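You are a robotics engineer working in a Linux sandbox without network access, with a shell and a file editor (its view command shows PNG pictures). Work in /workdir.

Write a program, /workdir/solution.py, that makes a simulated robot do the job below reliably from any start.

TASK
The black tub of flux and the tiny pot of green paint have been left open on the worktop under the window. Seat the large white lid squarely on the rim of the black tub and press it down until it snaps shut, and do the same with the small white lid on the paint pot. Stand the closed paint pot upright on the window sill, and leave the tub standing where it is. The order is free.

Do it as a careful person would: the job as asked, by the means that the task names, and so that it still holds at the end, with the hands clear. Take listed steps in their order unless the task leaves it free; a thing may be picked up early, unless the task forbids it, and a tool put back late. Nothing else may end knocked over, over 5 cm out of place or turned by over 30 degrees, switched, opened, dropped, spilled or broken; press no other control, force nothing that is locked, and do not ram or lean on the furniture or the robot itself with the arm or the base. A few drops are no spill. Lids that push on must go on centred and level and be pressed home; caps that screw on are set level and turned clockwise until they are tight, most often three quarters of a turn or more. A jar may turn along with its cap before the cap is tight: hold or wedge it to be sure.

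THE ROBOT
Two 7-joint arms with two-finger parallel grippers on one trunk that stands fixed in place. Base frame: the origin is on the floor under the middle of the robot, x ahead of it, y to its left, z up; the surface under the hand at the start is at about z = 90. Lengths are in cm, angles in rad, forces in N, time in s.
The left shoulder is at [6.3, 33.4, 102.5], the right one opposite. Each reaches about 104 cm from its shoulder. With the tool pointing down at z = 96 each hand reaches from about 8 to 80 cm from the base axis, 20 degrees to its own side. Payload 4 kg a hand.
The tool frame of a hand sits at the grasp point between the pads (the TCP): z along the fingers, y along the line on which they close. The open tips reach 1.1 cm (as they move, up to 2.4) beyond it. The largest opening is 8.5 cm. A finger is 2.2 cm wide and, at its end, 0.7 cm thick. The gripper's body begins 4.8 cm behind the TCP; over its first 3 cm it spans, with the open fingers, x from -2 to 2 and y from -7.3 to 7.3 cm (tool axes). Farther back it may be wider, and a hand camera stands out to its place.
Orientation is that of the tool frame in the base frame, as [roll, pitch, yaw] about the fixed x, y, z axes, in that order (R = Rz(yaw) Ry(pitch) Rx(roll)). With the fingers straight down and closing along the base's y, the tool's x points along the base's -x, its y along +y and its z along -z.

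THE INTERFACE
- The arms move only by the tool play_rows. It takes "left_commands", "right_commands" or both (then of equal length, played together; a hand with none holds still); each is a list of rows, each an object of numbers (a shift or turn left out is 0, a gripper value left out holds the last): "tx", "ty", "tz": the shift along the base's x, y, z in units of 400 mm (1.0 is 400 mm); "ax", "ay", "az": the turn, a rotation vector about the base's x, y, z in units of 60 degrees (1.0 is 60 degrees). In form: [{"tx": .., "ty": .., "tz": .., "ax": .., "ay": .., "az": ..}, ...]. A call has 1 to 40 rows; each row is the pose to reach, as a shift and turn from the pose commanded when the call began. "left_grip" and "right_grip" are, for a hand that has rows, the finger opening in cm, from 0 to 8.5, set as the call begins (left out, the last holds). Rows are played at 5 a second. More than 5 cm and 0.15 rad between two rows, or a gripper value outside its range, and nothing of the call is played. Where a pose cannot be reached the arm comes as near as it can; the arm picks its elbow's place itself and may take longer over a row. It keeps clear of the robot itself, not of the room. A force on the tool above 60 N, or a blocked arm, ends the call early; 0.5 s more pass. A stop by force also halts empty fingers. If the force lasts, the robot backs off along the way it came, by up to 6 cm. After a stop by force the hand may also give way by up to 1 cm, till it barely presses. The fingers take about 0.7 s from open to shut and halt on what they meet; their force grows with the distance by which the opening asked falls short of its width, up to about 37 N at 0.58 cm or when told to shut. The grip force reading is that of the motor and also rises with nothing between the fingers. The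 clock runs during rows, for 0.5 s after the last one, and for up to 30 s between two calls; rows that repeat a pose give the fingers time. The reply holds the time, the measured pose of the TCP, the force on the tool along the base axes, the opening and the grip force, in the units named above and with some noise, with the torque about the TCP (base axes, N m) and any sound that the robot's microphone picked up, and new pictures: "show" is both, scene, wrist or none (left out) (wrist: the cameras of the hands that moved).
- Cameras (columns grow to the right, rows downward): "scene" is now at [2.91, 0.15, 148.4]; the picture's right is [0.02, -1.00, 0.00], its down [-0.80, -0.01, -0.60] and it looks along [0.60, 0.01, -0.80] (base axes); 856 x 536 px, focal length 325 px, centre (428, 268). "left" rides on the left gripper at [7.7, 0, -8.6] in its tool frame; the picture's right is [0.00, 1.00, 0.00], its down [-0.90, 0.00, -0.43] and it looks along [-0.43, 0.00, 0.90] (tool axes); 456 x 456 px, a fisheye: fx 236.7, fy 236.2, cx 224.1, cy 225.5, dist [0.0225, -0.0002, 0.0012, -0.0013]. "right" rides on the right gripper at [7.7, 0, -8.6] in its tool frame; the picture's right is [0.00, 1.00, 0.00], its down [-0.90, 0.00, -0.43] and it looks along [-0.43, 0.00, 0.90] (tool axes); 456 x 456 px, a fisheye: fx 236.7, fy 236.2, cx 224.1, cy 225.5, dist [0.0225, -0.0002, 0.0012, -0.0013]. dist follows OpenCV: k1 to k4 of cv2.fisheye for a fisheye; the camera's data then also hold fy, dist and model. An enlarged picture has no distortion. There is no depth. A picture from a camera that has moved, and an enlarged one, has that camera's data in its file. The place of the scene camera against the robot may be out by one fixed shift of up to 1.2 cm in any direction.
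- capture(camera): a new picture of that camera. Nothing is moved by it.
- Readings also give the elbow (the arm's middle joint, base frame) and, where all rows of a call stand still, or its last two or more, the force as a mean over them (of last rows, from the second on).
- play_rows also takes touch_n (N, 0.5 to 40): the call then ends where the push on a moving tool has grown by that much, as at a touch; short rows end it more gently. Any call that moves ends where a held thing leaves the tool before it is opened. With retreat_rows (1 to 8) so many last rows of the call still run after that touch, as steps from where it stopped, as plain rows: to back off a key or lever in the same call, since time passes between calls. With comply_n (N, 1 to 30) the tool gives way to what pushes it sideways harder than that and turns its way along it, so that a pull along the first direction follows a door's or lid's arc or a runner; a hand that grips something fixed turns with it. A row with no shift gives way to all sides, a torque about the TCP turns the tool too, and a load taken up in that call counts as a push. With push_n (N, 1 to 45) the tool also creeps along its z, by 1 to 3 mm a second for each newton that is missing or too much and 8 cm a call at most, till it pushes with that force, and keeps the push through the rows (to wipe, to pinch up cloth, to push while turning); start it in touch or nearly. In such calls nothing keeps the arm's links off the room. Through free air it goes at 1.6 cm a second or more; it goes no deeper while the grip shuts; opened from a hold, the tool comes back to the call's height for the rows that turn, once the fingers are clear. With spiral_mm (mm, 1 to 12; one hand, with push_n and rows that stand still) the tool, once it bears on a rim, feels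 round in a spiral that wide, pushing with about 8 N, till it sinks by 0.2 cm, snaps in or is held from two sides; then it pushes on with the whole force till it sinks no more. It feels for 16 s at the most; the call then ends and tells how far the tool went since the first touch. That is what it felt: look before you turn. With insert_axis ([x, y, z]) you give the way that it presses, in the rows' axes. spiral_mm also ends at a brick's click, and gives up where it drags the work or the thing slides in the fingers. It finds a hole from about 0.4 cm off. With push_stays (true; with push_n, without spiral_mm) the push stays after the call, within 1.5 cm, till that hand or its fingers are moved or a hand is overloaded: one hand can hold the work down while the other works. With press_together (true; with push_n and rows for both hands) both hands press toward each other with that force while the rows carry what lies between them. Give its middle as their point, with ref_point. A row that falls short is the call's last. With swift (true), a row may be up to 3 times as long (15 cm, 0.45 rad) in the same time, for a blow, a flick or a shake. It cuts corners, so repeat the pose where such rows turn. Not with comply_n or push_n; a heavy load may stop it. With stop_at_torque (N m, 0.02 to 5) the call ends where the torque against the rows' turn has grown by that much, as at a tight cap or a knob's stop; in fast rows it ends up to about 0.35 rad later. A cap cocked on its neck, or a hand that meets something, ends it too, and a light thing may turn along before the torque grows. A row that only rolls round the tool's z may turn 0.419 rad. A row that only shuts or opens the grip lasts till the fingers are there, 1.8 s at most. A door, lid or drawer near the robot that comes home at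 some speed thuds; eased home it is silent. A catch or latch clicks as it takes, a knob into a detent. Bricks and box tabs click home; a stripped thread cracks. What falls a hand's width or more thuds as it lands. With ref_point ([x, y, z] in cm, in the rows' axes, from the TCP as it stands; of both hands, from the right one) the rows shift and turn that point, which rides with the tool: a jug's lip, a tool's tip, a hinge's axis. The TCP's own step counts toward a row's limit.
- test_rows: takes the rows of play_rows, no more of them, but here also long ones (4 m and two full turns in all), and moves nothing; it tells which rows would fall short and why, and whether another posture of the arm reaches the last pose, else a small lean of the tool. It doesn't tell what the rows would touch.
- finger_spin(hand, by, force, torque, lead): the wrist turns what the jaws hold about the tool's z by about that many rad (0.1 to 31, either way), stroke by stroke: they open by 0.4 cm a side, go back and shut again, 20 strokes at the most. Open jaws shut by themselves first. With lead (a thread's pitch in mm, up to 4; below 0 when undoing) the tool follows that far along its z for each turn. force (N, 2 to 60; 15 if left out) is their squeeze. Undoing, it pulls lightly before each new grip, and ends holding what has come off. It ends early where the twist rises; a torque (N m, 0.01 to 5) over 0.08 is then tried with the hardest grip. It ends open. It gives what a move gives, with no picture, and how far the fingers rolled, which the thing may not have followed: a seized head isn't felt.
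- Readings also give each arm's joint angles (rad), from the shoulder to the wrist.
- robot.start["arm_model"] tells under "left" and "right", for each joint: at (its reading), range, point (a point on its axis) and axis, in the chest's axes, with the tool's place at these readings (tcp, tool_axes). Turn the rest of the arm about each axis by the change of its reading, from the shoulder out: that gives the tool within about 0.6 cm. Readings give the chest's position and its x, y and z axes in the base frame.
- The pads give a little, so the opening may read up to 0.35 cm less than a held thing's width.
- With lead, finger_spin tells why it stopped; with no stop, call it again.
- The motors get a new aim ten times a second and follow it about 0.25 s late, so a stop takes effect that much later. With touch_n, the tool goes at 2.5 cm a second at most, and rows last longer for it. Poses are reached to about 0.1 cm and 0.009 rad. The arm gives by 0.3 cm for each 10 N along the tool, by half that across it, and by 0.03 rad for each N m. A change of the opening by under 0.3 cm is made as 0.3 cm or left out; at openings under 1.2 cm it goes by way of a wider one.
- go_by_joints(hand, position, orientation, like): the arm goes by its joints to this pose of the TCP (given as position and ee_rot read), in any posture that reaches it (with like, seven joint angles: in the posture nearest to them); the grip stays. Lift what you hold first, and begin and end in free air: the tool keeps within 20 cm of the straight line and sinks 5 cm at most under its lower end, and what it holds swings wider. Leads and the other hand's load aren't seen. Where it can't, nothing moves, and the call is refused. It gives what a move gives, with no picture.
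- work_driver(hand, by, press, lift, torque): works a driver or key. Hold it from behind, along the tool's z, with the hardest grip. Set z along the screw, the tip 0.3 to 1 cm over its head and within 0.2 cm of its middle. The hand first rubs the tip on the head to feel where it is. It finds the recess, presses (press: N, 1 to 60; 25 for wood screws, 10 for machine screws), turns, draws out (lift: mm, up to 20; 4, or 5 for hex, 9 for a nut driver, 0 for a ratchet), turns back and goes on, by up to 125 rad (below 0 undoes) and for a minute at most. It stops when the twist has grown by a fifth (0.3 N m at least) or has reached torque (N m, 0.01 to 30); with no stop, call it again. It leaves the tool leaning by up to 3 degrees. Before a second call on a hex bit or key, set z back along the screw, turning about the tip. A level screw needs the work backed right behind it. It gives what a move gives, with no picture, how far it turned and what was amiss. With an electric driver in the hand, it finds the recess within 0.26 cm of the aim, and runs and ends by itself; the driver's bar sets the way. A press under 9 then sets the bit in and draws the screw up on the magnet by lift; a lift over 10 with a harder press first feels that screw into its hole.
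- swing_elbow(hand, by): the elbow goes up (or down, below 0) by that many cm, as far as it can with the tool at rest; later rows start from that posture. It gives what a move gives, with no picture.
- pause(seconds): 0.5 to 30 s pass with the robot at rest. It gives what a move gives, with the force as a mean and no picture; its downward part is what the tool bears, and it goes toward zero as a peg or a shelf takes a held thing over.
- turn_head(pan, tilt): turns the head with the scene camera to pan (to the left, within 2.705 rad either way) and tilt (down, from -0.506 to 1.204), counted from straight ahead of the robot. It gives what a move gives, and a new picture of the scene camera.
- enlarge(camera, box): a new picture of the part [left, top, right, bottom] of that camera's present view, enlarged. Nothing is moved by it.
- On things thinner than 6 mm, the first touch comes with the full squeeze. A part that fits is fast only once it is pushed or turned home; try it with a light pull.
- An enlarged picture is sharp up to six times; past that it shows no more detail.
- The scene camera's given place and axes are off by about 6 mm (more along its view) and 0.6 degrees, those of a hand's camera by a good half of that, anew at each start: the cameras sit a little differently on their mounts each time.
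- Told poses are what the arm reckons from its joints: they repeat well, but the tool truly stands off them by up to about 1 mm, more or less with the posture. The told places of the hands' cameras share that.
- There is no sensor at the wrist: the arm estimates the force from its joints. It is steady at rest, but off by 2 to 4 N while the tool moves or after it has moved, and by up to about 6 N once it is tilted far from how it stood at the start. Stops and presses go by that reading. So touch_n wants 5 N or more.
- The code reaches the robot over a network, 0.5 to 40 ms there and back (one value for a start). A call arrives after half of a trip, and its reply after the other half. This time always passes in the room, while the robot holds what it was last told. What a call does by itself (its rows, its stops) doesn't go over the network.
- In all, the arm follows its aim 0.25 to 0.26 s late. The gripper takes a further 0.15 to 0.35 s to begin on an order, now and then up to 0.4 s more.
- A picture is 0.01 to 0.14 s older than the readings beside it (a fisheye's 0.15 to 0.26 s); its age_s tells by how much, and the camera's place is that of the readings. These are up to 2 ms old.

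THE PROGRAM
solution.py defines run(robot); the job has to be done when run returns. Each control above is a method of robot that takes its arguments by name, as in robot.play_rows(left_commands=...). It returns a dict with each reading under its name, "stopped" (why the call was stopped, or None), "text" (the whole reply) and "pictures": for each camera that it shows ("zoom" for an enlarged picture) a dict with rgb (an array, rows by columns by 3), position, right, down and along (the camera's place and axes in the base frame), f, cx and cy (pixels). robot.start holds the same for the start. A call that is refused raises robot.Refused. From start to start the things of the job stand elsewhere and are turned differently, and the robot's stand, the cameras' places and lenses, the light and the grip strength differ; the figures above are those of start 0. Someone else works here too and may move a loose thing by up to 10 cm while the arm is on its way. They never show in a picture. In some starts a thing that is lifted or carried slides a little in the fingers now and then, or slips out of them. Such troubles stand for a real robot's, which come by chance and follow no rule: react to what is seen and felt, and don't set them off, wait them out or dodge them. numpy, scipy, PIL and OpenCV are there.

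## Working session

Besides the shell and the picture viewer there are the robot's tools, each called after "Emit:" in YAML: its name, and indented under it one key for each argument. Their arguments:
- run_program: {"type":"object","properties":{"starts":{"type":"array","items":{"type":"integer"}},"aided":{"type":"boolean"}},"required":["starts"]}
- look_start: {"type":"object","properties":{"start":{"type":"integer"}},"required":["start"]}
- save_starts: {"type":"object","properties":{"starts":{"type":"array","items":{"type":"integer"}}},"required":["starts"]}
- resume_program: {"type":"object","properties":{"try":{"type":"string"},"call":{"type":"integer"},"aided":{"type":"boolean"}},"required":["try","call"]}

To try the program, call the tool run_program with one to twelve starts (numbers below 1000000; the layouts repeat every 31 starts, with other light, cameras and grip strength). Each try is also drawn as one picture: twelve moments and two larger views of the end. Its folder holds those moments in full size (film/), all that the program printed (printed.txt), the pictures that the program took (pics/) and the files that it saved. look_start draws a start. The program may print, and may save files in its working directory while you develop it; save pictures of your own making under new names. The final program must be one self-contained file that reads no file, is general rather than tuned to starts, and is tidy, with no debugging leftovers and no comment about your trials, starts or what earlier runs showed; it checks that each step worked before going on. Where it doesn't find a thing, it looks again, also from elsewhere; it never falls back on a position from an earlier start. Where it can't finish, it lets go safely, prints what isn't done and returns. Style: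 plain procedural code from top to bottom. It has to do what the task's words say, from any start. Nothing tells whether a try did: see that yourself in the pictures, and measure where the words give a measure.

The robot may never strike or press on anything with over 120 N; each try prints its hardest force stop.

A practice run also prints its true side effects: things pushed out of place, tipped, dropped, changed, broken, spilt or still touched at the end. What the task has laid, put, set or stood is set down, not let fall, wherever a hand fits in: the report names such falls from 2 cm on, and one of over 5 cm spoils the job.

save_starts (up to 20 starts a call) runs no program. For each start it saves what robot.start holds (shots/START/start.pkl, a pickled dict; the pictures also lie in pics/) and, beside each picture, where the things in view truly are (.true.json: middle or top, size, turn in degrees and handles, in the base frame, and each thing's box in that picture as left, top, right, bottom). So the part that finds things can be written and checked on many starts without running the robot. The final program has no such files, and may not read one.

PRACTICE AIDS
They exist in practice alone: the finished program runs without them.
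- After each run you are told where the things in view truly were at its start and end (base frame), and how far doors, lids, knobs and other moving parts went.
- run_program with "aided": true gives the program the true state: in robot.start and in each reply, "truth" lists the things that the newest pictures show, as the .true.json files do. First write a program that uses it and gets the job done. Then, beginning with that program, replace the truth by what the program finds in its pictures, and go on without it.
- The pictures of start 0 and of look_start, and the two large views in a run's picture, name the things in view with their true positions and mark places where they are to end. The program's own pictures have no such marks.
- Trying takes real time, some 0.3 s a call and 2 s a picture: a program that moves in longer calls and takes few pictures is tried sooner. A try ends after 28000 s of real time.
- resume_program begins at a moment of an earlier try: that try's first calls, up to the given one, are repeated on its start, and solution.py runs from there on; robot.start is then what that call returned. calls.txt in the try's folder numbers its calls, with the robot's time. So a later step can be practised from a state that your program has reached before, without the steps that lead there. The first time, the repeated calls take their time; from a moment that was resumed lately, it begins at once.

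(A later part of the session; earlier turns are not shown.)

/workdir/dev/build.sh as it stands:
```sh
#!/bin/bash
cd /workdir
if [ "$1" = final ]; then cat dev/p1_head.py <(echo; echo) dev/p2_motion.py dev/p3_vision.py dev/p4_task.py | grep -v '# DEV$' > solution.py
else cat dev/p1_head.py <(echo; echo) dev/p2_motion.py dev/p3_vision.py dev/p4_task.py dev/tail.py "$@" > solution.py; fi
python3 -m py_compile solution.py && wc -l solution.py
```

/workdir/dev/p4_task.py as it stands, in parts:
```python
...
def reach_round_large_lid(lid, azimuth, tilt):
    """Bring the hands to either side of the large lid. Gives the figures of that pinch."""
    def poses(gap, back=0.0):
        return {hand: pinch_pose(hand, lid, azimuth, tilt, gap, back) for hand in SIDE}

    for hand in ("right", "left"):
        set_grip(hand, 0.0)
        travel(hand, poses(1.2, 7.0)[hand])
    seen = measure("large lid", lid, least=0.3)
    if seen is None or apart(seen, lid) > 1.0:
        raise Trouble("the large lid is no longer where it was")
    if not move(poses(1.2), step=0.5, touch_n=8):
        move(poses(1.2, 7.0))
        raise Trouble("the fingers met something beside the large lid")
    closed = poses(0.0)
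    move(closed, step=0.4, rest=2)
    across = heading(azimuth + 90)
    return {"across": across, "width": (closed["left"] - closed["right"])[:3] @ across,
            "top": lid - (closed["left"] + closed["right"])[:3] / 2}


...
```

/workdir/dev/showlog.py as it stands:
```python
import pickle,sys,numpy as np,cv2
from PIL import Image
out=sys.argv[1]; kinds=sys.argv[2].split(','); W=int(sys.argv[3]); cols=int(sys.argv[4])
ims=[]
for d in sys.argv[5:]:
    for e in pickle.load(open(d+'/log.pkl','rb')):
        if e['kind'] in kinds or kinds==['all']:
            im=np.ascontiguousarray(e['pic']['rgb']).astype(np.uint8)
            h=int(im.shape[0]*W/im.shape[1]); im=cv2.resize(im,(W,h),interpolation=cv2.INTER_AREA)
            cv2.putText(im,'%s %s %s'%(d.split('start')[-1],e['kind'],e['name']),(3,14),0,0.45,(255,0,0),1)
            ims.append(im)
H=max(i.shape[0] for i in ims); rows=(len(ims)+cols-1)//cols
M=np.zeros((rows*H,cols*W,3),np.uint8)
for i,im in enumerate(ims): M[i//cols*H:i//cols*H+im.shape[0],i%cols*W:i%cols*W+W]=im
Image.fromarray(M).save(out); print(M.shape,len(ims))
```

Emit:
run_program:
  starts: [1,3,6,7,8,9,10,13,14,15,16,17]
  aided: true

```text
start 1: the program ran to its end; ended at 249 s after 187 calls; force stops 0; side effects: none; picture: runs/020_start1/film.png
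truly, at the start (base frame, cm): flux tub middle [61.6, -4.4, 95.6], turned 144.0 degrees; paint tester pot middle [75.7, -6.8, 92.6], turned 106.0 degrees; garden window sill top [88.0, -7.5, 99.6], turned -90.0 degrees; flux tub lid middle [51.0, 15.0, 90.6], turned -90.0 degrees; paint tester pot lid middle [51.0, -32.0, 90.6], turned -90.0 degrees
truly, at the end (base frame, cm): flux tub middle [61.5, -3.8, 95.6], turned 149.0 degrees; paint tester pot middle [86.7, -12.1, 102.2], turned 71.0 degrees; garden window sill top [88.0, -7.5, 99.6], turned -90.0 degrees; mug middle [39.4, 56.7, 94.5], turned 110.0 degrees; masking tape middle [87.8, -46.0, 101.9], turned -90.0 degrees; crumpled rag middle [89.1, 41.8, 117.4]; wipes box middle [87.8, 39.0, 107.1], turned -90.0 degrees; flux tub lid middle [61.5, -3.8, 100.9], turned -90.0 degrees
Trying again: the right hand was stopped: stopped in row 6 (right hand): the held thing left the tool; the commanded pose is now the measured one.
Trying again: the right hand was stopped: stopped in row 3 (right hand): the held thing left the tool; the commanded pose is now the measured one.
Done: close the paint pot
Done: stand the pot on the sill
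Done: close the flux tub

start 3: the program ran to its end; ended at 211 s after 146 calls; force stops 0; side effects: none; picture: runs/020_start3/film.png
truly, at the start (base frame, cm): flux tub middle [68.6, 8.3, 95.6], turned 20.0 degrees; paint tester pot middle [72.2, -19.0, 92.6], turned -4.0 degrees; garden window sill top [88.0, -7.5, 99.6], turned -90.0 degrees; mug middle [39.4, 56.7, 94.5], turned 110.0 degrees; paint tester pot lid middle [51.0, -32.0, 90.6], turned -90.0 degrees; store door lever middle [11.2, 86.8, 105.0], turned to -0.0 degrees (shut 0.0, open 40.0)
truly, at the end (base frame, cm): flux tub middle [68.5, 8.3, 95.6], turned 20.0 degrees; paint tester pot middle [86.8, -23.0, 102.2], turned -10.0 degrees; garden window sill top [88.0, -7.5, 99.6], turned -90.0 degrees; mug middle [39.4, 56.7, 94.5], turned 110.0 degrees; masking tape middle [87.8, -46.0, 101.9], turned -90.0 degrees; crumpled rag middle [89.1, 41.8, 117.4]; wipes box middle [87.8, 39.0, 107.1], turned -90.0 degrees
truly, parts that move: store door lever turns from 0 (shut) to 40 (open) degrees: -0 at the start, -0 to -0 on the way, -0 at the end
Done: close the paint pot
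Done: stand the pot on the sill
Done: close the flux tub

start 6: the program ran to its end; ended at 220 s after 157 calls; force stops 0; side effects: none; picture: runs/020_start6/film.png
truly, at the start (base frame, cm): flux tub middle [66.2, -17.8, 95.6], turned 21.0 degrees; paint tester pot middle [56.4, -42.7, 92.6], turned 72.0 degrees; garden window sill top [83.0, -7.5, 99.6], turned -90.0 degrees; paint tester pot lid middle [46.0, -32.0, 90.6], turned -90.0 degrees; flux tub lid middle [46.0, 15.0, 90.6], turned -90.0 degrees; stubby screwdriver middle [79.5, 13.0, 101.2], turned -85.0 degrees
truly, at the end (base frame, cm): flux tub middle [66.1, -17.7, 95.6], turned 23.0 degrees; paint tester pot middle [81.7, -3.0, 102.2], turned 104.0 degrees; garden window sill top [83.0, -7.5, 99.6], turned -90.0 degrees; mug middle [34.4, 56.7, 94.5], turned 110.0 degrees; flux tub lid middle [66.1, -17.7, 100.9], turned -90.0 degrees; masking tape middle [82.8, -46.0, 101.9], turned -90.0 degrees; crumpled rag middle [84.1, 41.8, 117.4]; wipes box middle [82.8, 39.0, 107.1], turned -90.0 degrees
Done: close the paint pot
Done: stand the pot on the sill
Done: close the flux tub

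start 7: the program ran to its end; ended at 233 s after 157 calls; force stops 0; side effects: none; picture: runs/020_start7/film.png
truly, at the start (base frame, cm): flux tub middle [65.6, 16.6, 95.6], turned 95.0 degrees; paint tester pot middle [43.6, -1.6, 92.6], turned 179.0 degrees; garden window sill top [83.0, -2.5, 99.6], turned -90.0 degrees; flux tub lid middle [46.0, 20.0, 90.6], turned -90.0 degrees; paint tester pot lid middle [46.0, -27.0, 90.6], turned -90.0 degrees; stubby screwdriver middle [79.5, 18.0, 101.2], turned -85.0 degrees
truly, at the end (base frame, cm): flux tub middle [65.4, 16.6, 95.6], turned 94.0 degrees; paint tester pot middle [81.9, -18.0, 102.2], turned 150.0 degrees; garden window sill top [83.0, -2.5, 99.6], turned -90.0 degrees; mug middle [34.4, 61.7, 94.5], turned 110.0 degrees; wipes box middle [82.8, 44.0, 107.1], turned -90.0 degrees; crumpled rag middle [84.1, 46.8, 117.4]; masking tape middle [82.8, -41.0, 101.9], turned -90.0 degrees; flux tub lid middle [65.4, 16.6, 100.9], turned -89.0 degrees
Done: close the paint pot
Done: stand the pot on the sill
Done: close the flux tub

start 8: the program ran to its end; ended at 227 s after 154 calls; force stops 0; side effects: none; picture: runs/020_start8/film.png
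truly, at the start (base frame, cm): flux tub middle [78.5, 16.2, 95.6], turned 66.0 degrees; paint tester pot middle [76.6, -2.6, 92.6], turned 93.0 degrees; garden window sill top [93.0, -2.5, 99.6], turned -90.0 degrees; flux tub lid middle [56.0, 20.0, 90.6], turned -90.0 degrees; paint tester pot lid middle [56.0, -27.0, 90.6], turned -90.0 degrees
truly, at the end (base frame, cm): flux tub middle [78.3, 16.3, 95.6], turned 66.0 degrees; paint tester pot middle [91.7, -11.1, 102.2], turned 84.0 degrees; garden window sill top [93.0, -2.5, 99.6], turned -90.0 degrees; mug middle [44.4, 61.7, 94.5], turned 110.0 degrees
Done: close the paint pot
Done: stand the pot on the sill
Done: close the flux tub

start 9: the program ran to its end; ended at 215 s after 147 calls; force stops 0; side effects: none; picture: runs/020_start9/film.png
truly, at the start (base frame, cm): flux tub middle [44.8, 7.9, 95.6], turned 19.0 degrees; paint tester pot middle [63.9, -7.3, 92.6], turned -9.0 degrees; garden window sill top [88.0, 2.5, 99.6], turned -90.0 degrees; flux tub lid middle [51.0, 25.0, 90.6], turned -90.0 degrees; paint tester pot lid middle [51.0, -22.0, 90.6], turned -90.0 degrees
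truly, at the end (base frame, cm): flux tub middle [44.5, 7.9, 95.6], turned 18.0 degrees; paint tester pot middle [86.8, -16.0, 102.2], turned -22.0 degrees; garden window sill top [88.0, 2.5, 99.6], turned -90.0 degrees; mug middle [39.4, 66.7, 94.5], turned 110.0 degrees; wipes box middle [87.8, 49.0, 107.1], turned -90.0 degrees; crumpled rag middle [89.1, 51.8, 117.4]; masking tape middle [87.8, -36.0, 101.9], turned -90.0 degrees
Done: close the paint pot
Done: stand the pot on the sill
Done: close the flux tub

start 10: the program ran to its end; ended at 208 s after 146 calls; force stops 0; side effects: none; picture: runs/020_start10/film.png
truly, at the start (base frame, cm): flux tub middle [58.6, -3.5, 95.6], turned -43.0 degrees; paint tester pot middle [69.1, -22.9, 92.6], turned 23.0 degrees; garden window sill top [88.0, -2.5, 99.6], turned -90.0 degrees; paint tester pot lid middle [51.0, -27.0, 90.6], turned -90.0 degrees; flux tub lid middle [51.0, 20.0, 90.6], turned -90.0 degrees
truly, at the end (base frame, cm): flux tub middle [58.5, -3.6, 95.6], turned -43.0 degrees; paint tester pot middle [86.8, -20.9, 102.2], turned 22.0 degrees; garden window sill top [88.0, -2.5, 99.6], turned -90.0 degrees; mug middle [39.4, 61.7, 94.5], turned 110.0 degrees; wipes box middle [87.8, 44.0, 107.1], turned -90.0 degrees; crumpled rag middle [89.1, 46.8, 117.4]; masking tape middle [87.8, -41.0, 101.9], turned -90.0 degrees; flux tub lid middle [58.5, -3.6, 100.9], turned -91.0 degrees
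Done: close the paint pot
Done: stand the pot on the sill
Done: close the flux tub

start 13: the program ran to its end; ended at 228 s after 154 calls; force stops 0; side effects: none; picture: runs/020_start13/film.png
truly, at the start (base frame, cm): flux tub middle [80.0, -11.8, 95.6], turned -102.0 degrees; paint tester pot middle [67.6, -22.8, 92.6], turned 3.0 degrees; garden window sill top [93.0, -7.5, 99.6], turned -90.0 degrees; paint tester pot lid middle [56.0, -32.0, 90.6], turned -90.0 degrees; flux tub lid middle [56.0, 15.0, 90.6], turned -90.0 degrees
truly, at the end (base frame, cm): flux tub middle [79.7, -11.7, 95.6], turned -101.0 degrees; paint tester pot middle [91.7, -27.1, 102.2], turned -3.0 degrees; garden window sill top [93.0, -7.5, 99.6], turned -90.0 degrees; mug middle [44.4, 56.7, 94.5], turned 110.0 degrees
Done: close the paint pot
Done: stand the pot on the sill
Done: close the flux tub

start 14: the program ran to its end; ended at 233 s after 171 calls; force stops 0; side effects: none; picture: runs/020_start14/film.png
truly, at the start (base frame, cm): flux tub middle [73.9, 1.7, 95.6], turned 28.0 degrees; paint tester pot middle [80.9, -17.6, 92.6], turned -2.0 degrees; garden window sill top [93.0, -2.5, 99.6], turned -90.0 degrees; flux tub lid middle [56.0, 20.0, 90.6], turned -90.0 degrees; paint tester pot lid middle [56.0, -27.0, 90.6], turned -90.0 degrees
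truly, at the end (base frame, cm): flux tub middle [73.9, 1.7, 95.6], turned 30.0 degrees; paint tester pot middle [91.8, -20.0, 102.2], turned -5.0 degrees; garden window sill top [93.0, -2.5, 99.6], turned -90.0 degrees; mug middle [44.4, 61.7, 94.5], turned 110.0 degrees
Trying again: the right hand was stopped: stopped in row 9 (right hand): the held thing left the tool; the commanded pose is now the measured one.
Done: close the paint pot
Done: stand the pot on the sill
Done: close the flux tub

start 15: the program ran to its end; ended at 234 s after 157 calls; force stops 0; side effects: none; picture: runs/020_start15/film.png
truly, at the start (base frame, cm): flux tub middle [76.3, 16.4, 95.6], turned 1.0 degrees; paint tester pot middle [70.9, -7.5, 92.6], turned 45.0 degrees; garden window sill top [93.0, -2.5, 99.6], turned -90.0 degrees; flux tub lid middle [56.0, 20.0, 90.6], turned -90.0 degrees; paint tester pot lid middle [56.0, -27.0, 90.6], turned -90.0 degrees
truly, at the end (base frame, cm): flux tub middle [75.9, 16.4, 95.6], turned 1.0 degrees; paint tester pot middle [91.9, -16.0, 102.2], turned 34.0 degrees; garden window sill top [93.0, -2.5, 99.6], turned -90.0 degrees; mug middle [44.4, 61.7, 94.5], turned 110.0 degrees
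Done: close the paint pot
Done: stand the pot on the sill
Done: close the flux tub

start 16: the program ran to its end; ended at 237 s after 172 calls; force stops 0; side effects: none; picture: runs/020_start16/film.png
truly, at the start (base frame, cm): flux tub middle [80.4, -2.1, 95.6], turned -55.0 degrees; paint tester pot middle [61.4, -21.8, 92.6], turned -26.0 degrees; garden window sill top [93.0, -7.5, 99.6], turned -90.0 degrees; paint tester pot lid middle [56.0, -32.0, 90.6], turned -90.0 degrees; flux tub lid middle [56.0, 15.0, 90.6], turned -90.0 degrees
truly, at the end (base frame, cm): flux tub middle [80.1, -2.3, 95.6], turned -56.0 degrees; paint tester pot middle [91.7, -24.9, 102.2], turned -32.0 degrees; garden window sill top [93.0, -7.5, 99.6], turned -90.0 degrees; mug middle [44.4, 56.7, 94.5], turned 110.0 degrees
Trying again: the right hand was stopped: stopped in row 3 (right hand): the held thing left the tool; the commanded pose is now the measured one.
Done: close the paint pot
Done: stand the pot on the sill
Done: close the flux tub

start 17: the program ran to its end; ended at 219 s after 148 calls; force stops 0; side effects: none; picture: runs/020_start17/film.png
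truly, at the start (base frame, cm): flux tub middle [53.4, 5.9, 95.6], turned -2.0 degrees; paint tester pot middle [65.8, -13.4, 92.6], turned -164.0 degrees; garden window sill top [88.0, -2.5, 99.6], turned -90.0 degrees; paint tester pot lid middle [51.0, -27.0, 90.6], turned -90.0 degrees; flux tub lid middle [51.0, 20.0, 90.6], turned -90.0 degrees
truly, at the end (base frame, cm): flux tub middle [53.3, 5.9, 95.6], turned -2.0 degrees; paint tester pot middle [87.0, -20.0, 102.2], turned -175.0 degrees; garden window sill top [88.0, -2.5, 99.6], turned -90.0 degrees; mug middle [39.4, 61.7, 94.5], turned 110.0 degrees; wipes box middle [87.8, 44.0, 107.1], turned -90.0 degrees; crumpled rag middle [89.1, 46.8, 117.4]; masking tape middle [87.8, -41.0, 101.9], turned -90.0 degrees
Done: close the paint pot
Done: stand the pot on the sill
Done: close the flux tub
```

```bash
cd /workdir; cat > dev/stats.py <<'EOF'
import sys,re,glob,numpy as np,collections
S=collections.defaultdict(list); ERR=collections.defaultdict(list)
for d in sorted(sum([glob.glob('runs/'+p) for p in sys.argv[1:]],[])):
    try: L=open(d+'/notes.txt').read().split('\n')
    except: print(d,'no notes'); continue
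    out=[]
    for l in L:
        m=re.match(r'\[\d+\] measure (.*?) (\{.*\}) score (\S+) seen (.*)',l)
        if m:
            key=m[1]+' '+m[2]
            if m[4].startswith('None'): out.append('\n     '+l); continue
            S[key].append(float(m[3]))
            e=re.search(r'ERR \[(.*?)\]',l)
            if e: ERR[key].append([float(x) for x in e[1].split()])
        elif ' press ' in l:
            p=l.split(); out.append('%s:%s t%s h%s F%s%s'%(p[2][0],p[4][0],p[6],p[8],p[9],'' if p[10]=='True' else ' NOSNAP'))
        elif 'pinch plan' in l:
            p=re.findall(r'-?[\d.]+',l)[1:]; out.append('pinch(%.0f,%s,%s)'%(float(p[0]),p[1],p[2]))
        elif 'carry' in l and '101.5 ]' in l and 'lid-tub' in l: out.append('seat'+l.split('lid-tub')[1])
        elif "['" in l and 'heard: snap' not in l or 'TRUTH MOVED' in l and 'flux' not in l: out.append('\n     '+l[:200]+'\n    ')
    print(d[5:],' | '.join(out))
for k in S:
    e=np.array(ERR[k]) if ERR[k] else np.zeros((1,3))
    print('%-42s n=%3d score min %.2f med %.2f  err mean %s rms %s max %s'%(k,len(S[k]),min(S[k]),np.median(S[k]),e.mean(0).round(2),np.sqrt((e**2).mean(0)).round(2),abs(e).max(0).round(2)))
EOF
python3 dev/stats.py '020_*'
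```

```text
020_start1 
     [61] ['stopped in row 6 (right hand): the held thing left the tool; the commanded pose is now the measured one'] [ 50.8 -32.  100.9   1.7  19.9   0.2]
     | 
     [81] ['stopped in row 3 (right hand): the held thing left the tool; the commanded pose is now the measured one'] [ 56.2 -25.1  94.9   9.5  19.7   3. ]
     | s:r t20 h95.51 F19 | pinch(0,0,20) | seat [-0.1 -0.1  0.4] tilt 0 | l:r t10 h101.52 F22
020_start10 s:r t5 h95.64 F19 | pinch(0,0,20) | seat [0.  0.  0.4] tilt 0 | l:r t5 h101.64 F22
020_start13 s:r t5 h95.54 F22 | pinch(47,0,45) | seat [0.  0.  0.4] tilt 0 | l:r t30 h101.54 F25
020_start14 
     [62] ['stopped in row 9 (right hand): the held thing left the tool; the commanded pose is now the measured one'] [ 55.3 -27.1 101.    7.2  24.9   3.2]
     | s:r t25 h95.56 F22 | pinch(9,10,25) | seat [0.3 0.  0.5] tilt 2 | l:l t25 h101.57 F19Traceback (most recent call last):
  File "/workdir/dev/stats.py", line 18, in <module>
    p=re.findall(r'-?[\d.]+',l)[1:]; out.append('pinch(%.0f,%s,%s)'%(float(p[0]),p[1],p[2]))
                                                                     ~~~~~^^^^^^
ValueError: could not convert string to float: '.'
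```

```bash
cd /workdir; sed -i "s/p=re.findall(r'-?\[\\\\d.\]+',l)\[1:\]/p=re.findall(r'-?\\\\d[\\\\d.]*',l.replace('np.float64',''))[1:]/" dev/stats.py; grep -n "findall" dev/stats.py; python3 dev/stats.py '020_*' | cut -c1-200
```

```text
18:            p=re.findall(r'-?\d[\d.]*',l.replace('np.float64',''))[1:]; out.append('pinch(%.0f,%s,%s)'%(float(p[0]),p[1],p[2]))
020_start1 
     [61] ['stopped in row 6 (right hand): the held thing left the tool; the commanded pose is now the measured one'] [ 50.8 -32.  100.9   1.7  19.9   0.2]
     | 
     [81] ['stopped in row 3 (right hand): the held thing left the tool; the commanded pose is now the measured one'] [ 56.2 -25.1  94.9   9.5  19.7   3. ]
     | s:r t20 h95.51 F19 | pinch(0,0,20) | seat [-0.1 -0.1  0.4] tilt 0 | l:r t10 h101.52 F22
020_start10 s:r t5 h95.64 F19 | pinch(0,0,20) | seat [0.  0.  0.4] tilt 0 | l:r t5 h101.64 F22
020_start13 s:r t5 h95.54 F22 | pinch(47,0,45) | seat [0.  0.  0.4] tilt 0 | l:r t30 h101.54 F25
020_start14 
     [62] ['stopped in row 9 (right hand): the held thing left the tool; the commanded pose is now the measured one'] [ 55.3 -27.1 101.    7.2  24.9   3.2]
     | s:r t25 h95.56 F22 | pinch(9,10,25) | seat [0.3 0.  0.5] tilt 2 | l:l t25 h101.57 F19
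020_start15 s:r t15 h95.54 F16 | pinch(36,20,40) | seat [0.1 0.  0.4] tilt 0 | l:l t20 h101.56 F28
020_start16 
     [62] ['stopped in row 3 (right hand): the held thing left the tool; the commanded pose is now the measured one'] [ 55.9 -32.1  94.8   1.3  14.9   0.3]
     | s:r t5 h95.6 F16 | pinch(15,0,35) | seat [0.  0.  0.4] tilt 0 | l:r t35 h101.59 F25
020_start17 s:r t5 h95.55 F22 | pinch(72,-10,40) | seat [0.  0.  0.4] tilt 0 | l:l t5 h101.54 F25
020_start3 s:r t10 h95.62 F16 | pinch(9,10,25) | seat [0.  0.  0.4] tilt 0 | l:l t15 h101.58 F22
020_start6 s:r t5 h95.61 F16 | pinch(10,0,30) | seat [-0.1  0.1  0.4] tilt 0 | l:r t5 h101.63 F22
020_start7 s:r t5 h95.55 F22 | pinch(14,10,30) | seat [0.  0.  0.5] tilt 1 | l:l t5 h101.55 F32
020_start8 s:r t25 h95.55 F19 | pinch(55,20,45) | seat [-0.1  0.   0.4] tilt 0 | l:l t25 h101.5 F22
020_start9 s:r t5 h95.58 F13 | pinch(36,30,20) | seat [0.1 0.  0.4] tilt 0 | l:l t5 h101.58 F32
tub {'span': 1.0}                          n= 24 score min 0.87 med 0.95  err mean [ 0.09 -0.03  0.  ] rms [0.16 0.2  0.  ] max [0.4  0.58 0.  ]
pot {'span': 1.0}                          n= 28 score min 0.90 med 0.94  err mean [ 0.06 -0.04  0.  ] rms [0.13 0.2  0.  ] max [0.37 0.57 0.  ]
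small lid {'span': 1.0}                    n= 64 score min 0.87 med 0.92  err mean [ 0.04 -0.02  0.02] rms [0.1  0.14 0.04] max [0.39 0.54 0.1 ]
small lid {}                               n= 28 score min 0.81 med 0.89  err mean [0.03 0.01 0.04] rms [0.06 0.06 0.07] max [0.16 0.11 0.1 ]
pot {'span': 3.0}                          n= 12 score min 0.89 med 0.92  err mean [0.03 0.02 0.  ] rms [0.06 0.05 0.  ] max [0.11 0.1  0.  ]
small lid {'held': True}                   n= 53 score min 0.79 med 0.92  err mean [ 0.03 -0.   -0.01] rms [0.07 0.07 0.11] max [0.16 0.14 0.23]
large lid {'span': 1.0}                    n= 24 score min 0.86 med 0.96  err mean [0.04 0.   0.  ] rms [0.07 0.06 0.  ] max [0.15 0.11 0.  ]
large lid {'least': 0.3}                   n= 12 score min 0.34 med 0.46  err mean [ 0.05 -0.1   0.  ] rms [0.11 0.12 0.  ] max [0.33 0.23 0.  ]
tub {'span': 3.0, 'least': 0.4}            n= 12 score min 0.64 med 0.70  err mean [ 0.05 -0.03  0.  ] rms [0.09 0.06 0.  ] max [0.25 0.15 0.  ]
```

```bash
cd /workdir; grep -E "tub|large|carry|mount" runs/020_start14/notes.txt | cut -c1-190; python3 dev/showlog.py /tmp/a.png part 300 6 runs/020_start{1,3,6,7,8,9,10,13,14,15,16,17}; for d in runs/020_*; do grep "least': 0.3" $d/notes.txt | cut -c1-150; done
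```

```text
[15] spot tub 0.85 [ 70.85   1.65 101.2 ] true [ 73.9   1.7 101.2]
[15] spot large lid 0.82 [53.8 19.2 91.2] true [56.  20.  91.2]
[21] spot tub 0.94 [ 73.7   1.8 101.2] true [ 73.9   1.7 101.2]
[22] spot tub 0.95 [ 73.75   1.65 101.2 ] true [ 73.9   1.7 101.2]
[22] measure tub {'span': 1.0} score 0.93 seen [ 73.72   1.66 101.2 ] -near [-0.03  0.01  0.  ] ERR [-0.18 -0.04  0.  ] tilt 0
[47] mount [ 0.2   0.08 -0.21 -0.1   0.06 -0.02]
[141] spot large lid 0.9 [55.9 20.  91.2] true [56.  20.  91.2]
[141] measure large lid {'span': 1.0} score 0.96 seen [55.93 19.92 91.2 ] -near [ 0.03 -0.08  0.  ] ERR [-0.07 -0.08  0.  ] tilt 0
[145] spot tub 0.96 [ 73.87   1.71 101.2 ] true [ 73.9   1.7 101.2]
[145] measure tub {'span': 1.0} score 0.95 seen [ 73.82   1.67 101.2 ] -near [-0.05 -0.03  0.  ] ERR [-0.08 -0.03  0.  ] tilt 0
[159] measure large lid {'least': 0.3} score 0.47 seen [56.01 19.87 91.2 ] -near [ 0.09 -0.05  0.  ] ERR [ 0.01 -0.13  0.  ] tilt 0
[175] carry [55.93 19.92 92.7 ] true-believed [ 0.18 -0.01 -0.06] true lid-tub [-17.8  18.2  -8.7] tilt 0
[184] measure tub {'span': 3.0, 'least': 0.4} score 0.66 seen [ 73.89   1.64 101.2 ] -near [ 0.06 -0.03  0.  ] ERR [-0.01 -0.06  0.  ] tilt 0
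[188] carry [ 73.89   1.64 103.  ] true-believed [ 0.21  0.04 -0.13] true lid-tub [0.2 0.  1.7] tilt 2
[193] carry [ 73.89   1.64 101.5 ] true-believed [ 0.27  0.1  -0.17] true lid-tub [0.3 0.  0.5] tilt 2
[207] spot large lid 0.95 [ 73.93   1.7  101.6 ] true [ 73.9   1.7 101.6]
[207] measure large lid {'span': 1.0} score 0.97 seen [ 73.91   1.66 101.6 ] -near [-0.02 -0.04  0.  ] ERR [ 0.01 -0.04  0.  ] tilt 0
[226] press large lid left -25.15 25 True 101.57 19 True
(1200, 1800, 3) 24
[183] measure large lid {'least': 0.3} score 0.5 seen [50.98 14.89 91.2 ] -near [-0.01 -0.12  0.  ] ERR [-0.02 -0.11  0.  ] tilt 0
[140] measure large lid {'least': 0.3} score 0.5 seen [51.11 19.96 91.2 ] -near [ 0.05 -0.05  0.  ] ERR [ 0.11 -0.04  0.  ] tilt 0
[146] measure large lid {'least': 0.3} score 0.34 seen [55.98 14.94 91.2 ] -near [-0.11 -0.11  0.  ] ERR [-0.02 -0.06  0.  ] tilt 0
[159] measure large lid {'least': 0.3} score 0.47 seen [56.01 19.87 91.2 ] -near [ 0.09 -0.05  0.  ] ERR [ 0.01 -0.13  0.  ] tilt 0
[146] measure large lid {'least': 0.3} score 0.49 seen [56.09 19.79 91.2 ] -near [-0.05 -0.21  0.  ] ERR [ 0.09 -0.21  0.  ] tilt 0
[160] measure large lid {'least': 0.3} score 0.42 seen [55.97 14.77 91.2 ] -near [-0.03 -0.12  0.  ] ERR [-0.03 -0.23  0.  ] tilt 0
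[147] measure large lid {'least': 0.3} score 0.44 seen [51.05 19.89 91.2 ] -near [-0.05 -0.14  0.  ] ERR [ 0.05 -0.11  0.  ] tilt 0
[140] measure large lid {'least': 0.3} score 0.43 seen [50.94 14.92 91.2 ] -near [-0.02 -0.02  0.  ] ERR [-0.06 -0.08  0.  ] tilt 0
[143] measure large lid {'least': 0.3} score 0.5 seen [46.33 14.87 91.2 ] -near [ 0.32 -0.14  0.  ] ERR [ 0.33 -0.13  0.  ] tilt 0
[151] measure large lid {'least': 0.3} score 0.48 seen [46.04 19.95 91.2 ] -near [-0.01 -0.06  0.  ] ERR [ 0.04 -0.05  0.  ] tilt 0
[143] measure large lid {'least': 0.3} score 0.45 seen [56.06 19.9  91.2 ] -near [ 0.05 -0.13  0.  ] ERR [ 0.06 -0.1   0.  ] tilt 0
[138] measure large lid {'least': 0.3} score 0.45 seen [51.02 25.01 91.2 ] -near [ 0.04 -0.08  0.  ] ERR [0.02 0.01 0.  ] tilt 0
```

View /tmp/a.png

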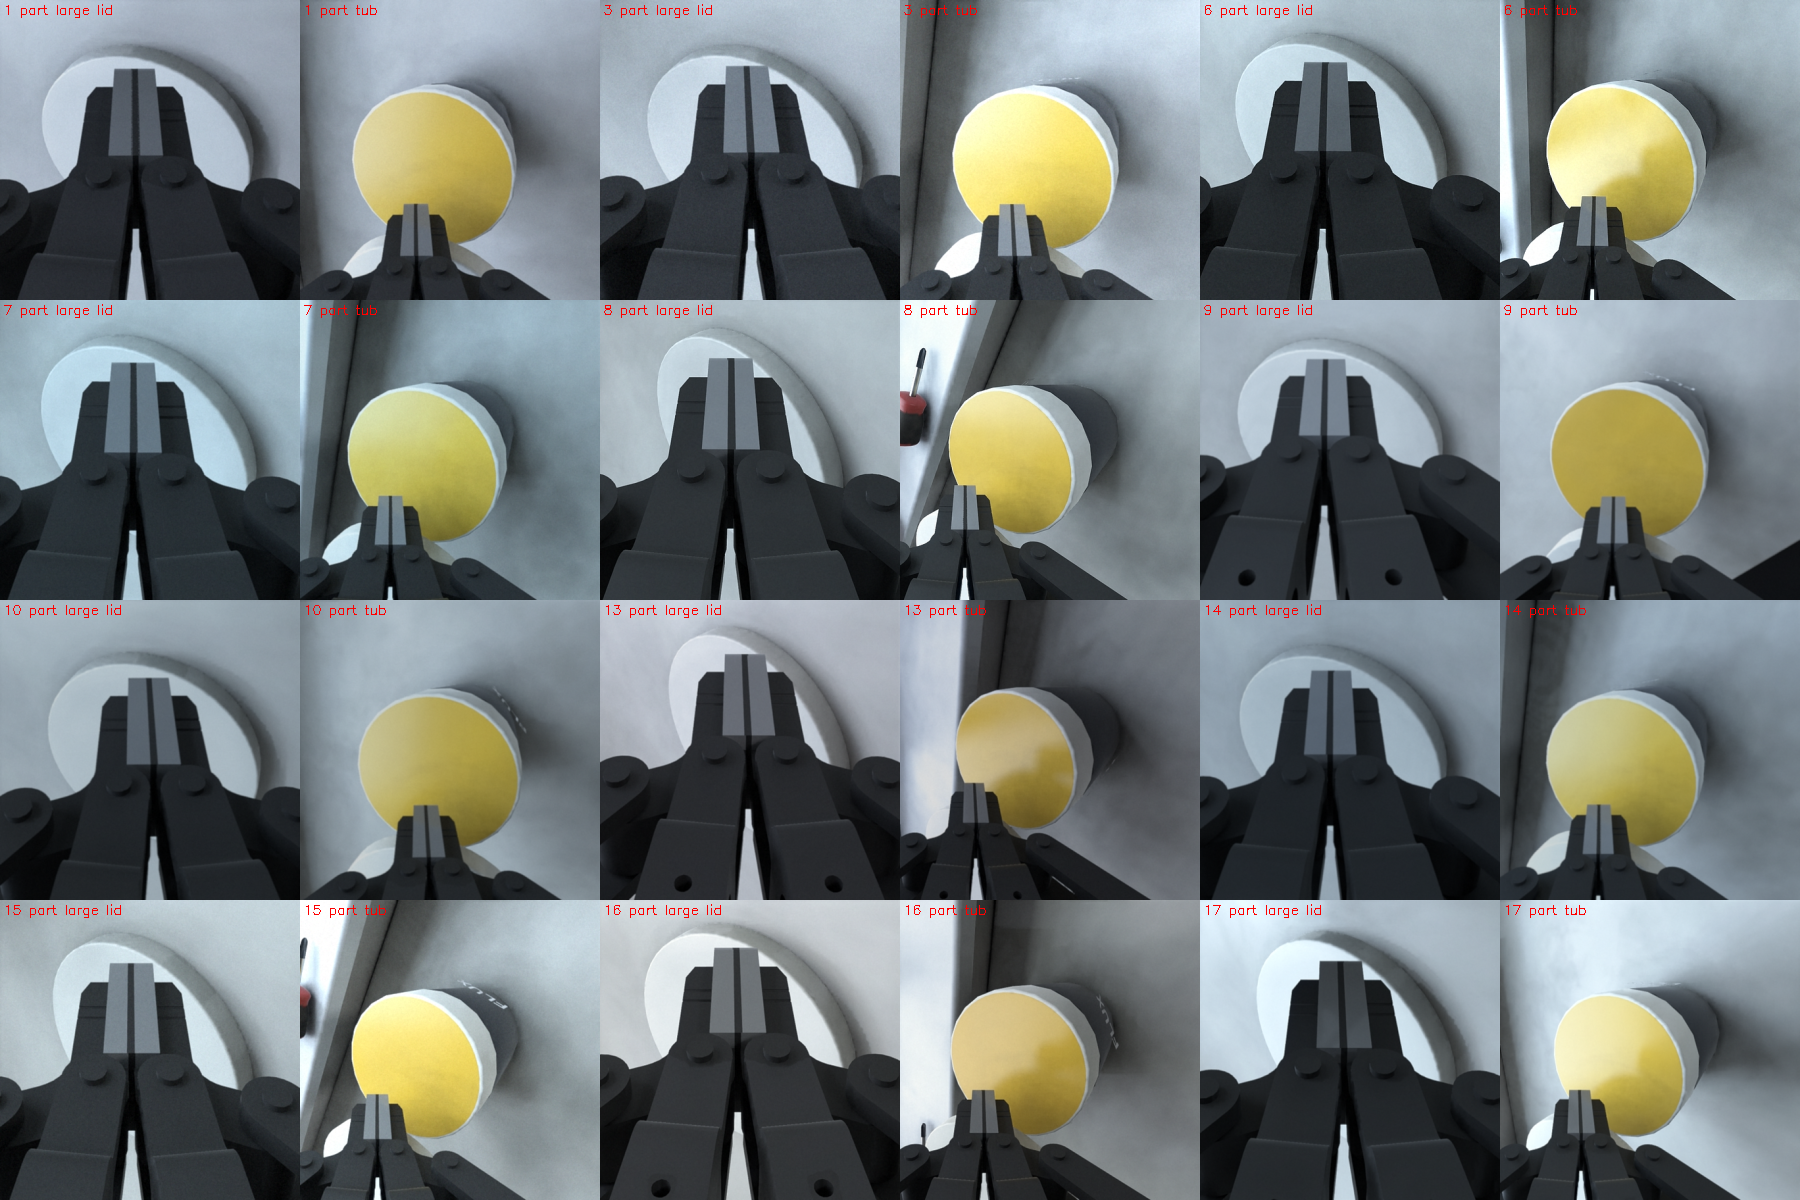

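```bash
cd /workdir; sed -i 's/measure("large lid", lid, least=0.3)/measure("large lid", lid, least=0.22)/' dev/p4_task.py; dev/build.sh; rm -rf runs/00[2-9]_* runs/01[0-5]_*
```

```text
1052 solution.py
```

Emit:
run_program:
  starts: [111,112,113,114,115,116,117,118,119,120,121,122]
  aided: true

```text
start 111: the program ran to its end; ended at 220 s after 157 calls; force stops 0; side effects: none; picture: runs/021_start111/film.png
truly, at the start (base frame, cm): flux tub middle [63.7, 10.3, 95.6], turned 15.0 degrees; paint tester pot middle [70.8, -17.4, 92.6], turned 66.0 degrees; garden window sill top [83.0, -2.5, 99.6], turned -90.0 degrees; paint tester pot lid middle [46.0, -27.0, 90.6], turned -90.0 degrees; flux tub lid middle [46.0, 20.0, 90.6], turned -90.0 degrees
truly, at the end (base frame, cm): flux tub middle [63.6, 10.2, 95.6], turned 15.0 degrees; paint tester pot middle [81.6, -20.9, 102.2], turned 61.0 degrees; garden window sill top [83.0, -2.5, 99.6], turned -90.0 degrees; mug middle [34.4, 61.7, 94.5], turned 110.0 degrees; wipes box middle [82.8, 44.0, 107.1], turned -90.0 degrees; crumpled rag middle [84.1, 46.8, 117.4]; masking tape middle [82.8, -41.0, 101.9], turned -90.0 degrees; paint tester pot lid middle [81.6, -20.9, 104.5], turned -91.0 degrees
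Done: close the paint pot
Done: stand the pot on the sill
Done: close the flux tub

start 112: the program ran to its end; ended at 206 s after 144 calls; force stops 0; side effects: none; picture: runs/021_start112/film.png
truly, at the start (base frame, cm): flux tub middle [70.9, -7.2, 95.6], turned -118.0 degrees; paint tester pot middle [48.9, -14.4, 92.6], turned 44.0 degrees; garden window sill top [88.0, -2.5, 99.6], turned -90.0 degrees; paint tester pot lid middle [51.0, -27.0, 90.6], turned -90.0 degrees; flux tub lid middle [51.0, 20.0, 90.6], turned -90.0 degrees
truly, at the end (base frame, cm): flux tub middle [70.7, -7.2, 95.6], turned -117.0 degrees; paint tester pot middle [86.9, -24.0, 102.2], turned 26.0 degrees; garden window sill top [88.0, -2.5, 99.6], turned -90.0 degrees; mug middle [39.4, 61.7, 94.5], turned 110.0 degrees; wipes box middle [87.8, 44.0, 107.1], turned -90.0 degrees; crumpled rag middle [89.1, 46.8, 117.4]; masking tape middle [87.8, -41.0, 101.9], turned -90.0 degrees
Done: close the paint pot
Done: stand the pot on the sill
Done: close the flux tub

start 113: the program ran to its end; ended at 219 s after 150 calls; force stops 0; side effects: none; picture: runs/021_start113/film.png
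truly, at the start (base frame, cm): flux tub middle [70.2, 9.0, 95.6], turned -177.0 degrees; paint tester pot middle [47.6, -10.4, 92.6], turned -62.0 degrees; garden window sill top [93.0, -7.5, 99.6], turned -90.0 degrees; paint tester pot lid middle [56.0, -32.0, 90.6], turned -90.0 degrees; flux tub lid middle [56.0, 15.0, 90.6], turned -90.0 degrees
truly, at the end (base frame, cm): flux tub middle [70.0, 9.0, 95.6], turned -178.0 degrees; paint tester pot middle [92.0, -22.0, 102.2], turned -68.0 degrees; garden window sill top [93.0, -7.5, 99.6], turned -90.0 degrees; mug middle [44.4, 56.7, 94.5], turned 110.0 degrees
Done: close the paint pot
Done: stand the pot on the sill
Done: close the flux tub

start 114: the program ran to its end; ended at 216 s after 150 calls; force stops 0; side effects: none; picture: runs/021_start114/film.png
truly, at the start (base frame, cm): flux tub middle [49.2, 4.4, 95.6], turned 97.0 degrees; paint tester pot middle [57.5, -22.9, 92.6], turned -127.0 degrees; garden window sill top [83.0, -2.5, 99.6], turned -90.0 degrees; paint tester pot lid middle [46.0, -27.0, 90.6], turned -90.0 degrees; flux tub lid middle [46.0, 20.0, 90.6], turned -90.0 degrees
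truly, at the end (base frame, cm): flux tub middle [49.1, 4.6, 95.6], turned 96.0 degrees; paint tester pot middle [82.0, -23.2, 102.2], turned -131.0 degrees; garden window sill top [83.0, -2.5, 99.6], turned -90.0 degrees; mug middle [34.4, 61.7, 94.5], turned 110.0 degrees; wipes box middle [82.8, 44.0, 107.1], turned -90.0 degrees; crumpled rag middle [84.1, 46.8, 117.4]; masking tape middle [82.8, -41.0, 101.9], turned -90.0 degrees; paint tester pot lid middle [82.0, -23.2, 104.5], turned -95.0 degrees
Done: close the paint pot
Done: stand the pot on the sill
Done: close the flux tub

start 115: the program ran to its end; ended at 214 s after 146 calls; force stops 0; side effects: none; picture: runs/021_start115/film.png
truly, at the start (base frame, cm): flux tub middle [56.4, 4.2, 95.6], turned -175.0 degrees; paint tester pot middle [53.9, -12.4, 92.6], turned -98.0 degrees; garden window sill top [88.0, -2.5, 99.6], turned -90.0 degrees; flux tub lid middle [51.0, 20.0, 90.6], turned -90.0 degrees; paint tester pot lid middle [51.0, -27.0, 90.6], turned -90.0 degrees
truly, at the end (base frame, cm): flux tub middle [56.3, 4.2, 95.6], turned -176.0 degrees; paint tester pot middle [86.9, -21.0, 102.2], turned -113.0 degrees; garden window sill top [88.0, -2.5, 99.6], turned -90.0 degrees; mug middle [39.4, 61.7, 94.5], turned 110.0 degrees; wipes box middle [87.8, 44.0, 107.1], turned -90.0 degrees; crumpled rag middle [89.1, 46.8, 117.4]; masking tape middle [87.8, -41.0, 101.9], turned -90.0 degrees
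Done: close the paint pot
Done: stand the pot on the sill
Done: close the flux tub

start 116: the program ran to its end; ended at 217 s after 152 calls; force stops 0; side effects: none; picture: runs/021_start116/film.png
truly, at the start (base frame, cm): flux tub middle [72.2, 8.6, 95.6], turned 141.0 degrees; paint tester pot middle [72.4, -11.4, 92.6], turned -139.0 degrees; garden window sill top [88.0, -2.5, 99.6], turned -90.0 degrees; flux tub lid middle [51.0, 20.0, 90.6], turned -90.0 degrees; paint tester pot lid middle [51.0, -27.0, 90.6], turned -90.0 degrees; stubby screwdriver middle [84.5, 18.0, 101.2], turned -85.0 degrees
truly, at the end (base frame, cm): flux tub middle [71.9, 8.8, 95.6], turned 142.0 degrees; paint tester pot middle [86.7, -17.1, 102.2], turned -146.0 degrees; garden window sill top [88.0, -2.5, 99.6], turned -90.0 degrees; mug middle [39.4, 61.7, 94.5], turned 110.0 degrees; wipes box middle [87.8, 44.0, 107.1], turned -90.0 degrees; crumpled rag middle [89.1, 46.8, 117.4]; masking tape middle [87.8, -41.0, 101.9], turned -90.0 degrees
Done: close the paint pot
Done: stand the pot on the sill
Done: close the flux tub

start 117: the program ran to its end; ended at 215 s after 145 calls; force stops 0; side effects: none; picture: runs/021_start117/film.png
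truly, at the start (base frame, cm): flux tub middle [57.5, -0.5, 95.6], turned -80.0 degrees; paint tester pot middle [37.6, -20.4, 92.6], turned 78.0 degrees; garden window sill top [83.0, -7.5, 99.6], turned -90.0 degrees; flux tub lid middle [46.0, 15.0, 90.6], turned -90.0 degrees; paint tester pot lid middle [46.0, -32.0, 90.6], turned -90.0 degrees
truly, at the end (base frame, cm): flux tub middle [57.2, -0.5, 95.6], turned -80.0 degrees; paint tester pot middle [81.8, -27.0, 102.2], turned 105.0 degrees; garden window sill top [83.0, -7.5, 99.6], turned -90.0 degrees; mug middle [34.4, 56.7, 94.5], turned 110.0 degrees; masking tape middle [82.8, -46.0, 101.9], turned -90.0 degrees; crumpled rag middle [84.1, 41.8, 117.4]; wipes box middle [82.8, 39.0, 107.1], turned -90.0 degrees; paint tester pot lid middle [81.8, -27.0, 104.5], turned -43.0 degrees
Done: close the paint pot
Done: stand the pot on the sill
Done: close the flux tub

start 118: the program ran to its end; ended at 228 s after 151 calls; force stops 0; side effects: none; picture: runs/021_start118/film.png
truly, at the start (base frame, cm): flux tub middle [74.3, 8.6, 95.6], turned 72.0 degrees; paint tester pot middle [59.2, -4.2, 92.6], turned 65.0 degrees; garden window sill top [88.0, -2.5, 99.6], turned -90.0 degrees; flux tub lid middle [51.0, 20.0, 90.6], turned -90.0 degrees; paint tester pot lid middle [51.0, -27.0, 90.6], turned -90.0 degrees
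truly, at the end (base frame, cm): flux tub middle [74.0, 8.3, 95.6], turned 71.0 degrees; paint tester pot middle [86.7, -16.9, 102.2], turned 47.0 degrees; garden window sill top [88.0, -2.5, 99.6], turned -90.0 degrees; mug middle [39.4, 61.7, 94.5], turned 110.0 degrees; wipes box middle [87.8, 44.0, 107.1], turned -90.0 degrees; crumpled rag middle [89.1, 46.8, 117.4]; masking tape middle [87.8, -41.0, 101.9], turned -90.0 degrees
Done: close the paint pot
Done: stand the pot on the sill
Done: close the flux tub

start 119: the program ran to its end; ended at 212 s after 151 calls; force stops 0; side effects: none; picture: runs/021_start119/film.png
truly, at the start (base frame, cm): flux tub middle [80.7, -6.2, 95.6], turned -52.0 degrees; paint tester pot middle [75.3, -26.4, 92.6], turned -70.0 degrees; garden window sill top [93.0, 2.5, 99.6], turned -90.0 degrees; paint tester pot lid middle [56.0, -22.0, 90.6], turned -90.0 degrees; flux tub lid middle [56.0, 25.0, 90.6], turned -90.0 degrees
truly, at the end (base frame, cm): flux tub middle [80.5, -6.2, 95.6], turned -53.0 degrees; paint tester pot middle [91.8, -21.0, 102.2], turned -67.0 degrees; garden window sill top [93.0, 2.5, 99.6], turned -90.0 degrees; mug middle [44.4, 66.7, 94.5], turned 110.0 degrees
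Done: close the paint pot
Done: stand the pot on the sill
Done: close the flux tub

start 120: the program ran to its end; ended at 225 s after 152 calls; force stops 0; side effects: none; picture: runs/021_start120/film.png
truly, at the start (base frame, cm): flux tub middle [68.6, 9.6, 95.6], turned -93.0 degrees; paint tester pot middle [61.9, -8.7, 92.6], turned -102.0 degrees; garden window sill top [93.0, -7.5, 99.6], turned -90.0 degrees; flux tub lid middle [56.0, 15.0, 90.6], turned -90.0 degrees; paint tester pot lid middle [56.0, -32.0, 90.6], turned -90.0 degrees
truly, at the end (base frame, cm): flux tub middle [68.4, 9.5, 95.6], turned -94.0 degrees; paint tester pot middle [91.9, -18.9, 102.2], turned -117.0 degrees; garden window sill top [93.0, -7.5, 99.6], turned -90.0 degrees; mug middle [44.4, 56.7, 94.5], turned 110.0 degrees
Done: close the paint pot
Done: stand the pot on the sill
Done: close the flux tub

start 121: the program ran to its end; ended at 205 s after 150 calls; force stops 0; side effects: none; picture: runs/021_start121/film.png
truly, at the start (base frame, cm): flux tub middle [54.3, -13.2, 95.6], turned 0.0 degrees; paint tester pot middle [75.3, -27.4, 92.6], turned 126.0 degrees; garden window sill top [93.0, -7.5, 99.6], turned -90.0 degrees; flux tub lid middle [56.0, 15.0, 90.6], turned -90.0 degrees; paint tester pot lid middle [56.0, -32.0, 90.6], turned -90.0 degrees
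truly, at the end (base frame, cm): flux tub middle [54.1, -13.2, 95.6], turned 1.0 degrees; paint tester pot middle [91.7, -26.1, 102.2], turned 125.0 degrees; garden window sill top [93.0, -7.5, 99.6], turned -90.0 degrees; mug middle [44.4, 56.7, 94.5], turned 110.0 degrees; flux tub lid middle [54.1, -13.2, 100.9], turned -89.0 degrees
Done: close the paint pot
Done: stand the pot on the sill
Done: close the flux tub

start 122: the program ran to its end; ended at 219 s after 156 calls; force stops 0; side effects: none; picture: runs/021_start122/film.png
truly, at the start (base frame, cm): flux tub middle [69.7, 0.8, 95.6], turned 146.0 degrees; paint tester pot middle [56.2, -18.6, 92.6], turned -29.0 degrees; garden window sill top [88.0, -2.5, 99.6], turned -90.0 degrees; flux tub lid middle [51.0, 20.0, 90.6], turned -90.0 degrees; paint tester pot lid middle [51.0, -27.0, 90.6], turned -90.0 degrees
truly, at the end (base frame, cm): flux tub middle [69.4, 0.8, 95.6], turned 146.0 degrees; paint tester pot middle [86.9, -21.9, 102.2], turned -38.0 degrees; garden window sill top [88.0, -2.5, 99.6], turned -90.0 degrees; mug middle [39.4, 61.7, 94.5], turned 110.0 degrees; wipes box middle [87.8, 44.0, 107.1], turned -90.0 degrees; crumpled rag middle [89.1, 46.8, 117.4]; masking tape middle [87.8, -41.0, 101.9], turned -90.0 degrees
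Done: close the paint pot
Done: stand the pot on the sill
Done: close the flux tub
```

```bash
cd /workdir; python3 dev/stats.py '021_*' | cut -c1-200
```

```text
021_start111 s:r t10 h95.56 F25 | pinch(4,10,20) | seat [ 0.  -0.1  0.4] tilt 0 | l:l t5 h101.61 F32
021_start112 s:r t5 h95.52 F16 | pinch(5,0,25) | seat [0.  0.  0.4] tilt 0 | l:r t20 h101.53 F19
021_start113 s:r t5 h95.59 F22 | pinch(10,0,30) | seat [0.  0.  0.4] tilt 0 | l:l t15 h101.6 F22
021_start114 s:r t5 h95.53 F16 | pinch(28,-10,25) | seat [0.  0.  0.4] tilt 0 | l:l t5 h101.58 F32
021_start115 s:r t5 h95.56 F19 | pinch(14,-10,30) | seat [-0.1 -0.1  0.4] tilt 0 | l:l t5 h101.6 F25
021_start116 s:r t15 h95.69 F16 | pinch(14,10,30) | seat [-0.1 -0.1  0.4] tilt 0 | l:l t20 h101.48 F22
021_start117 s:r t5 h95.55 F19 | pinch(0,0,20) | seat [0.  0.  0.4] tilt 0 | l:l t5 h101.63 F19
021_start118 s:r t5 h95.59 F19 | pinch(15,0,35) | seat [-0.1 -0.1  0.4] tilt 0 | l:l t25 h101.58 F32
021_start119 s:r t15 h95.57 F13 | pinch(21,0,40) | seat [0.1 0.  0.5] tilt 1 | l:r t35 h101.58 F25
021_start120 s:r t5 h95.6 F25 | pinch(10,0,30) | seat [0.1 0.  0.4] tilt 0 | l:l t15 h101.57 F28
021_start121 s:r t15 h95.59 F22 | pinch(0,0,20) | seat [0.  0.  0.4] tilt 0 | l:r t5 h101.57 F22
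021_start122 s:r t5 h95.59 F22 | pinch(0,0,20) | seat [0.  0.  0.4] tilt 0 | l:l t20 h101.63 F22
tub {'span': 1.0}                          n= 24 score min 0.68 med 0.95  err mean [-0.01  0.03  0.  ] rms [0.19 0.17 0.  ] max [0.51 0.55 0.  ]
pot {'span': 1.0}                          n= 24 score min 0.83 med 0.93  err mean [0.01 0.02 0.  ] rms [0.19 0.17 0.  ] max [0.45 0.55 0.  ]
small lid {'span': 1.0}                    n= 60 score min 0.87 med 0.91  err mean [-0.02  0.01  0.02] rms [0.13 0.13 0.04] max [0.47 0.6  0.1 ]
small lid {}                               n= 24 score min 0.82 med 0.90  err mean [-0.   -0.01  0.05] rms [0.05 0.08 0.07] max [0.09 0.18 0.1 ]
pot {'span': 3.0}                          n= 12 score min 0.88 med 0.91  err mean [-0.   -0.02  0.  ] rms [0.06 0.06 0.  ] max [0.09 0.13 0.  ]
small lid {'held': True}                   n= 58 score min 0.84 med 0.92  err mean [-0.01  0.    0.  ] rms [0.07 0.08 0.1 ] max [0.19 0.17 0.27]
large lid {'span': 1.0}                    n= 24 score min 0.87 med 0.96  err mean [ 0.   -0.01  0.  ] rms [0.06 0.07 0.  ] max [0.14 0.13 0.  ]
large lid {'least': 0.22}                  n= 12 score min 0.38 med 0.47  err mean [-0.   -0.08  0.  ] rms [0.06 0.11 0.  ] max [0.12 0.17 0.  ]
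tub {'span': 3.0, 'least': 0.4}            n= 12 score min 0.63 med 0.69  err mean [ 0.   -0.02  0.  ] rms [0.05 0.08 0.  ] max [0.11 0.17 0.  ]
```

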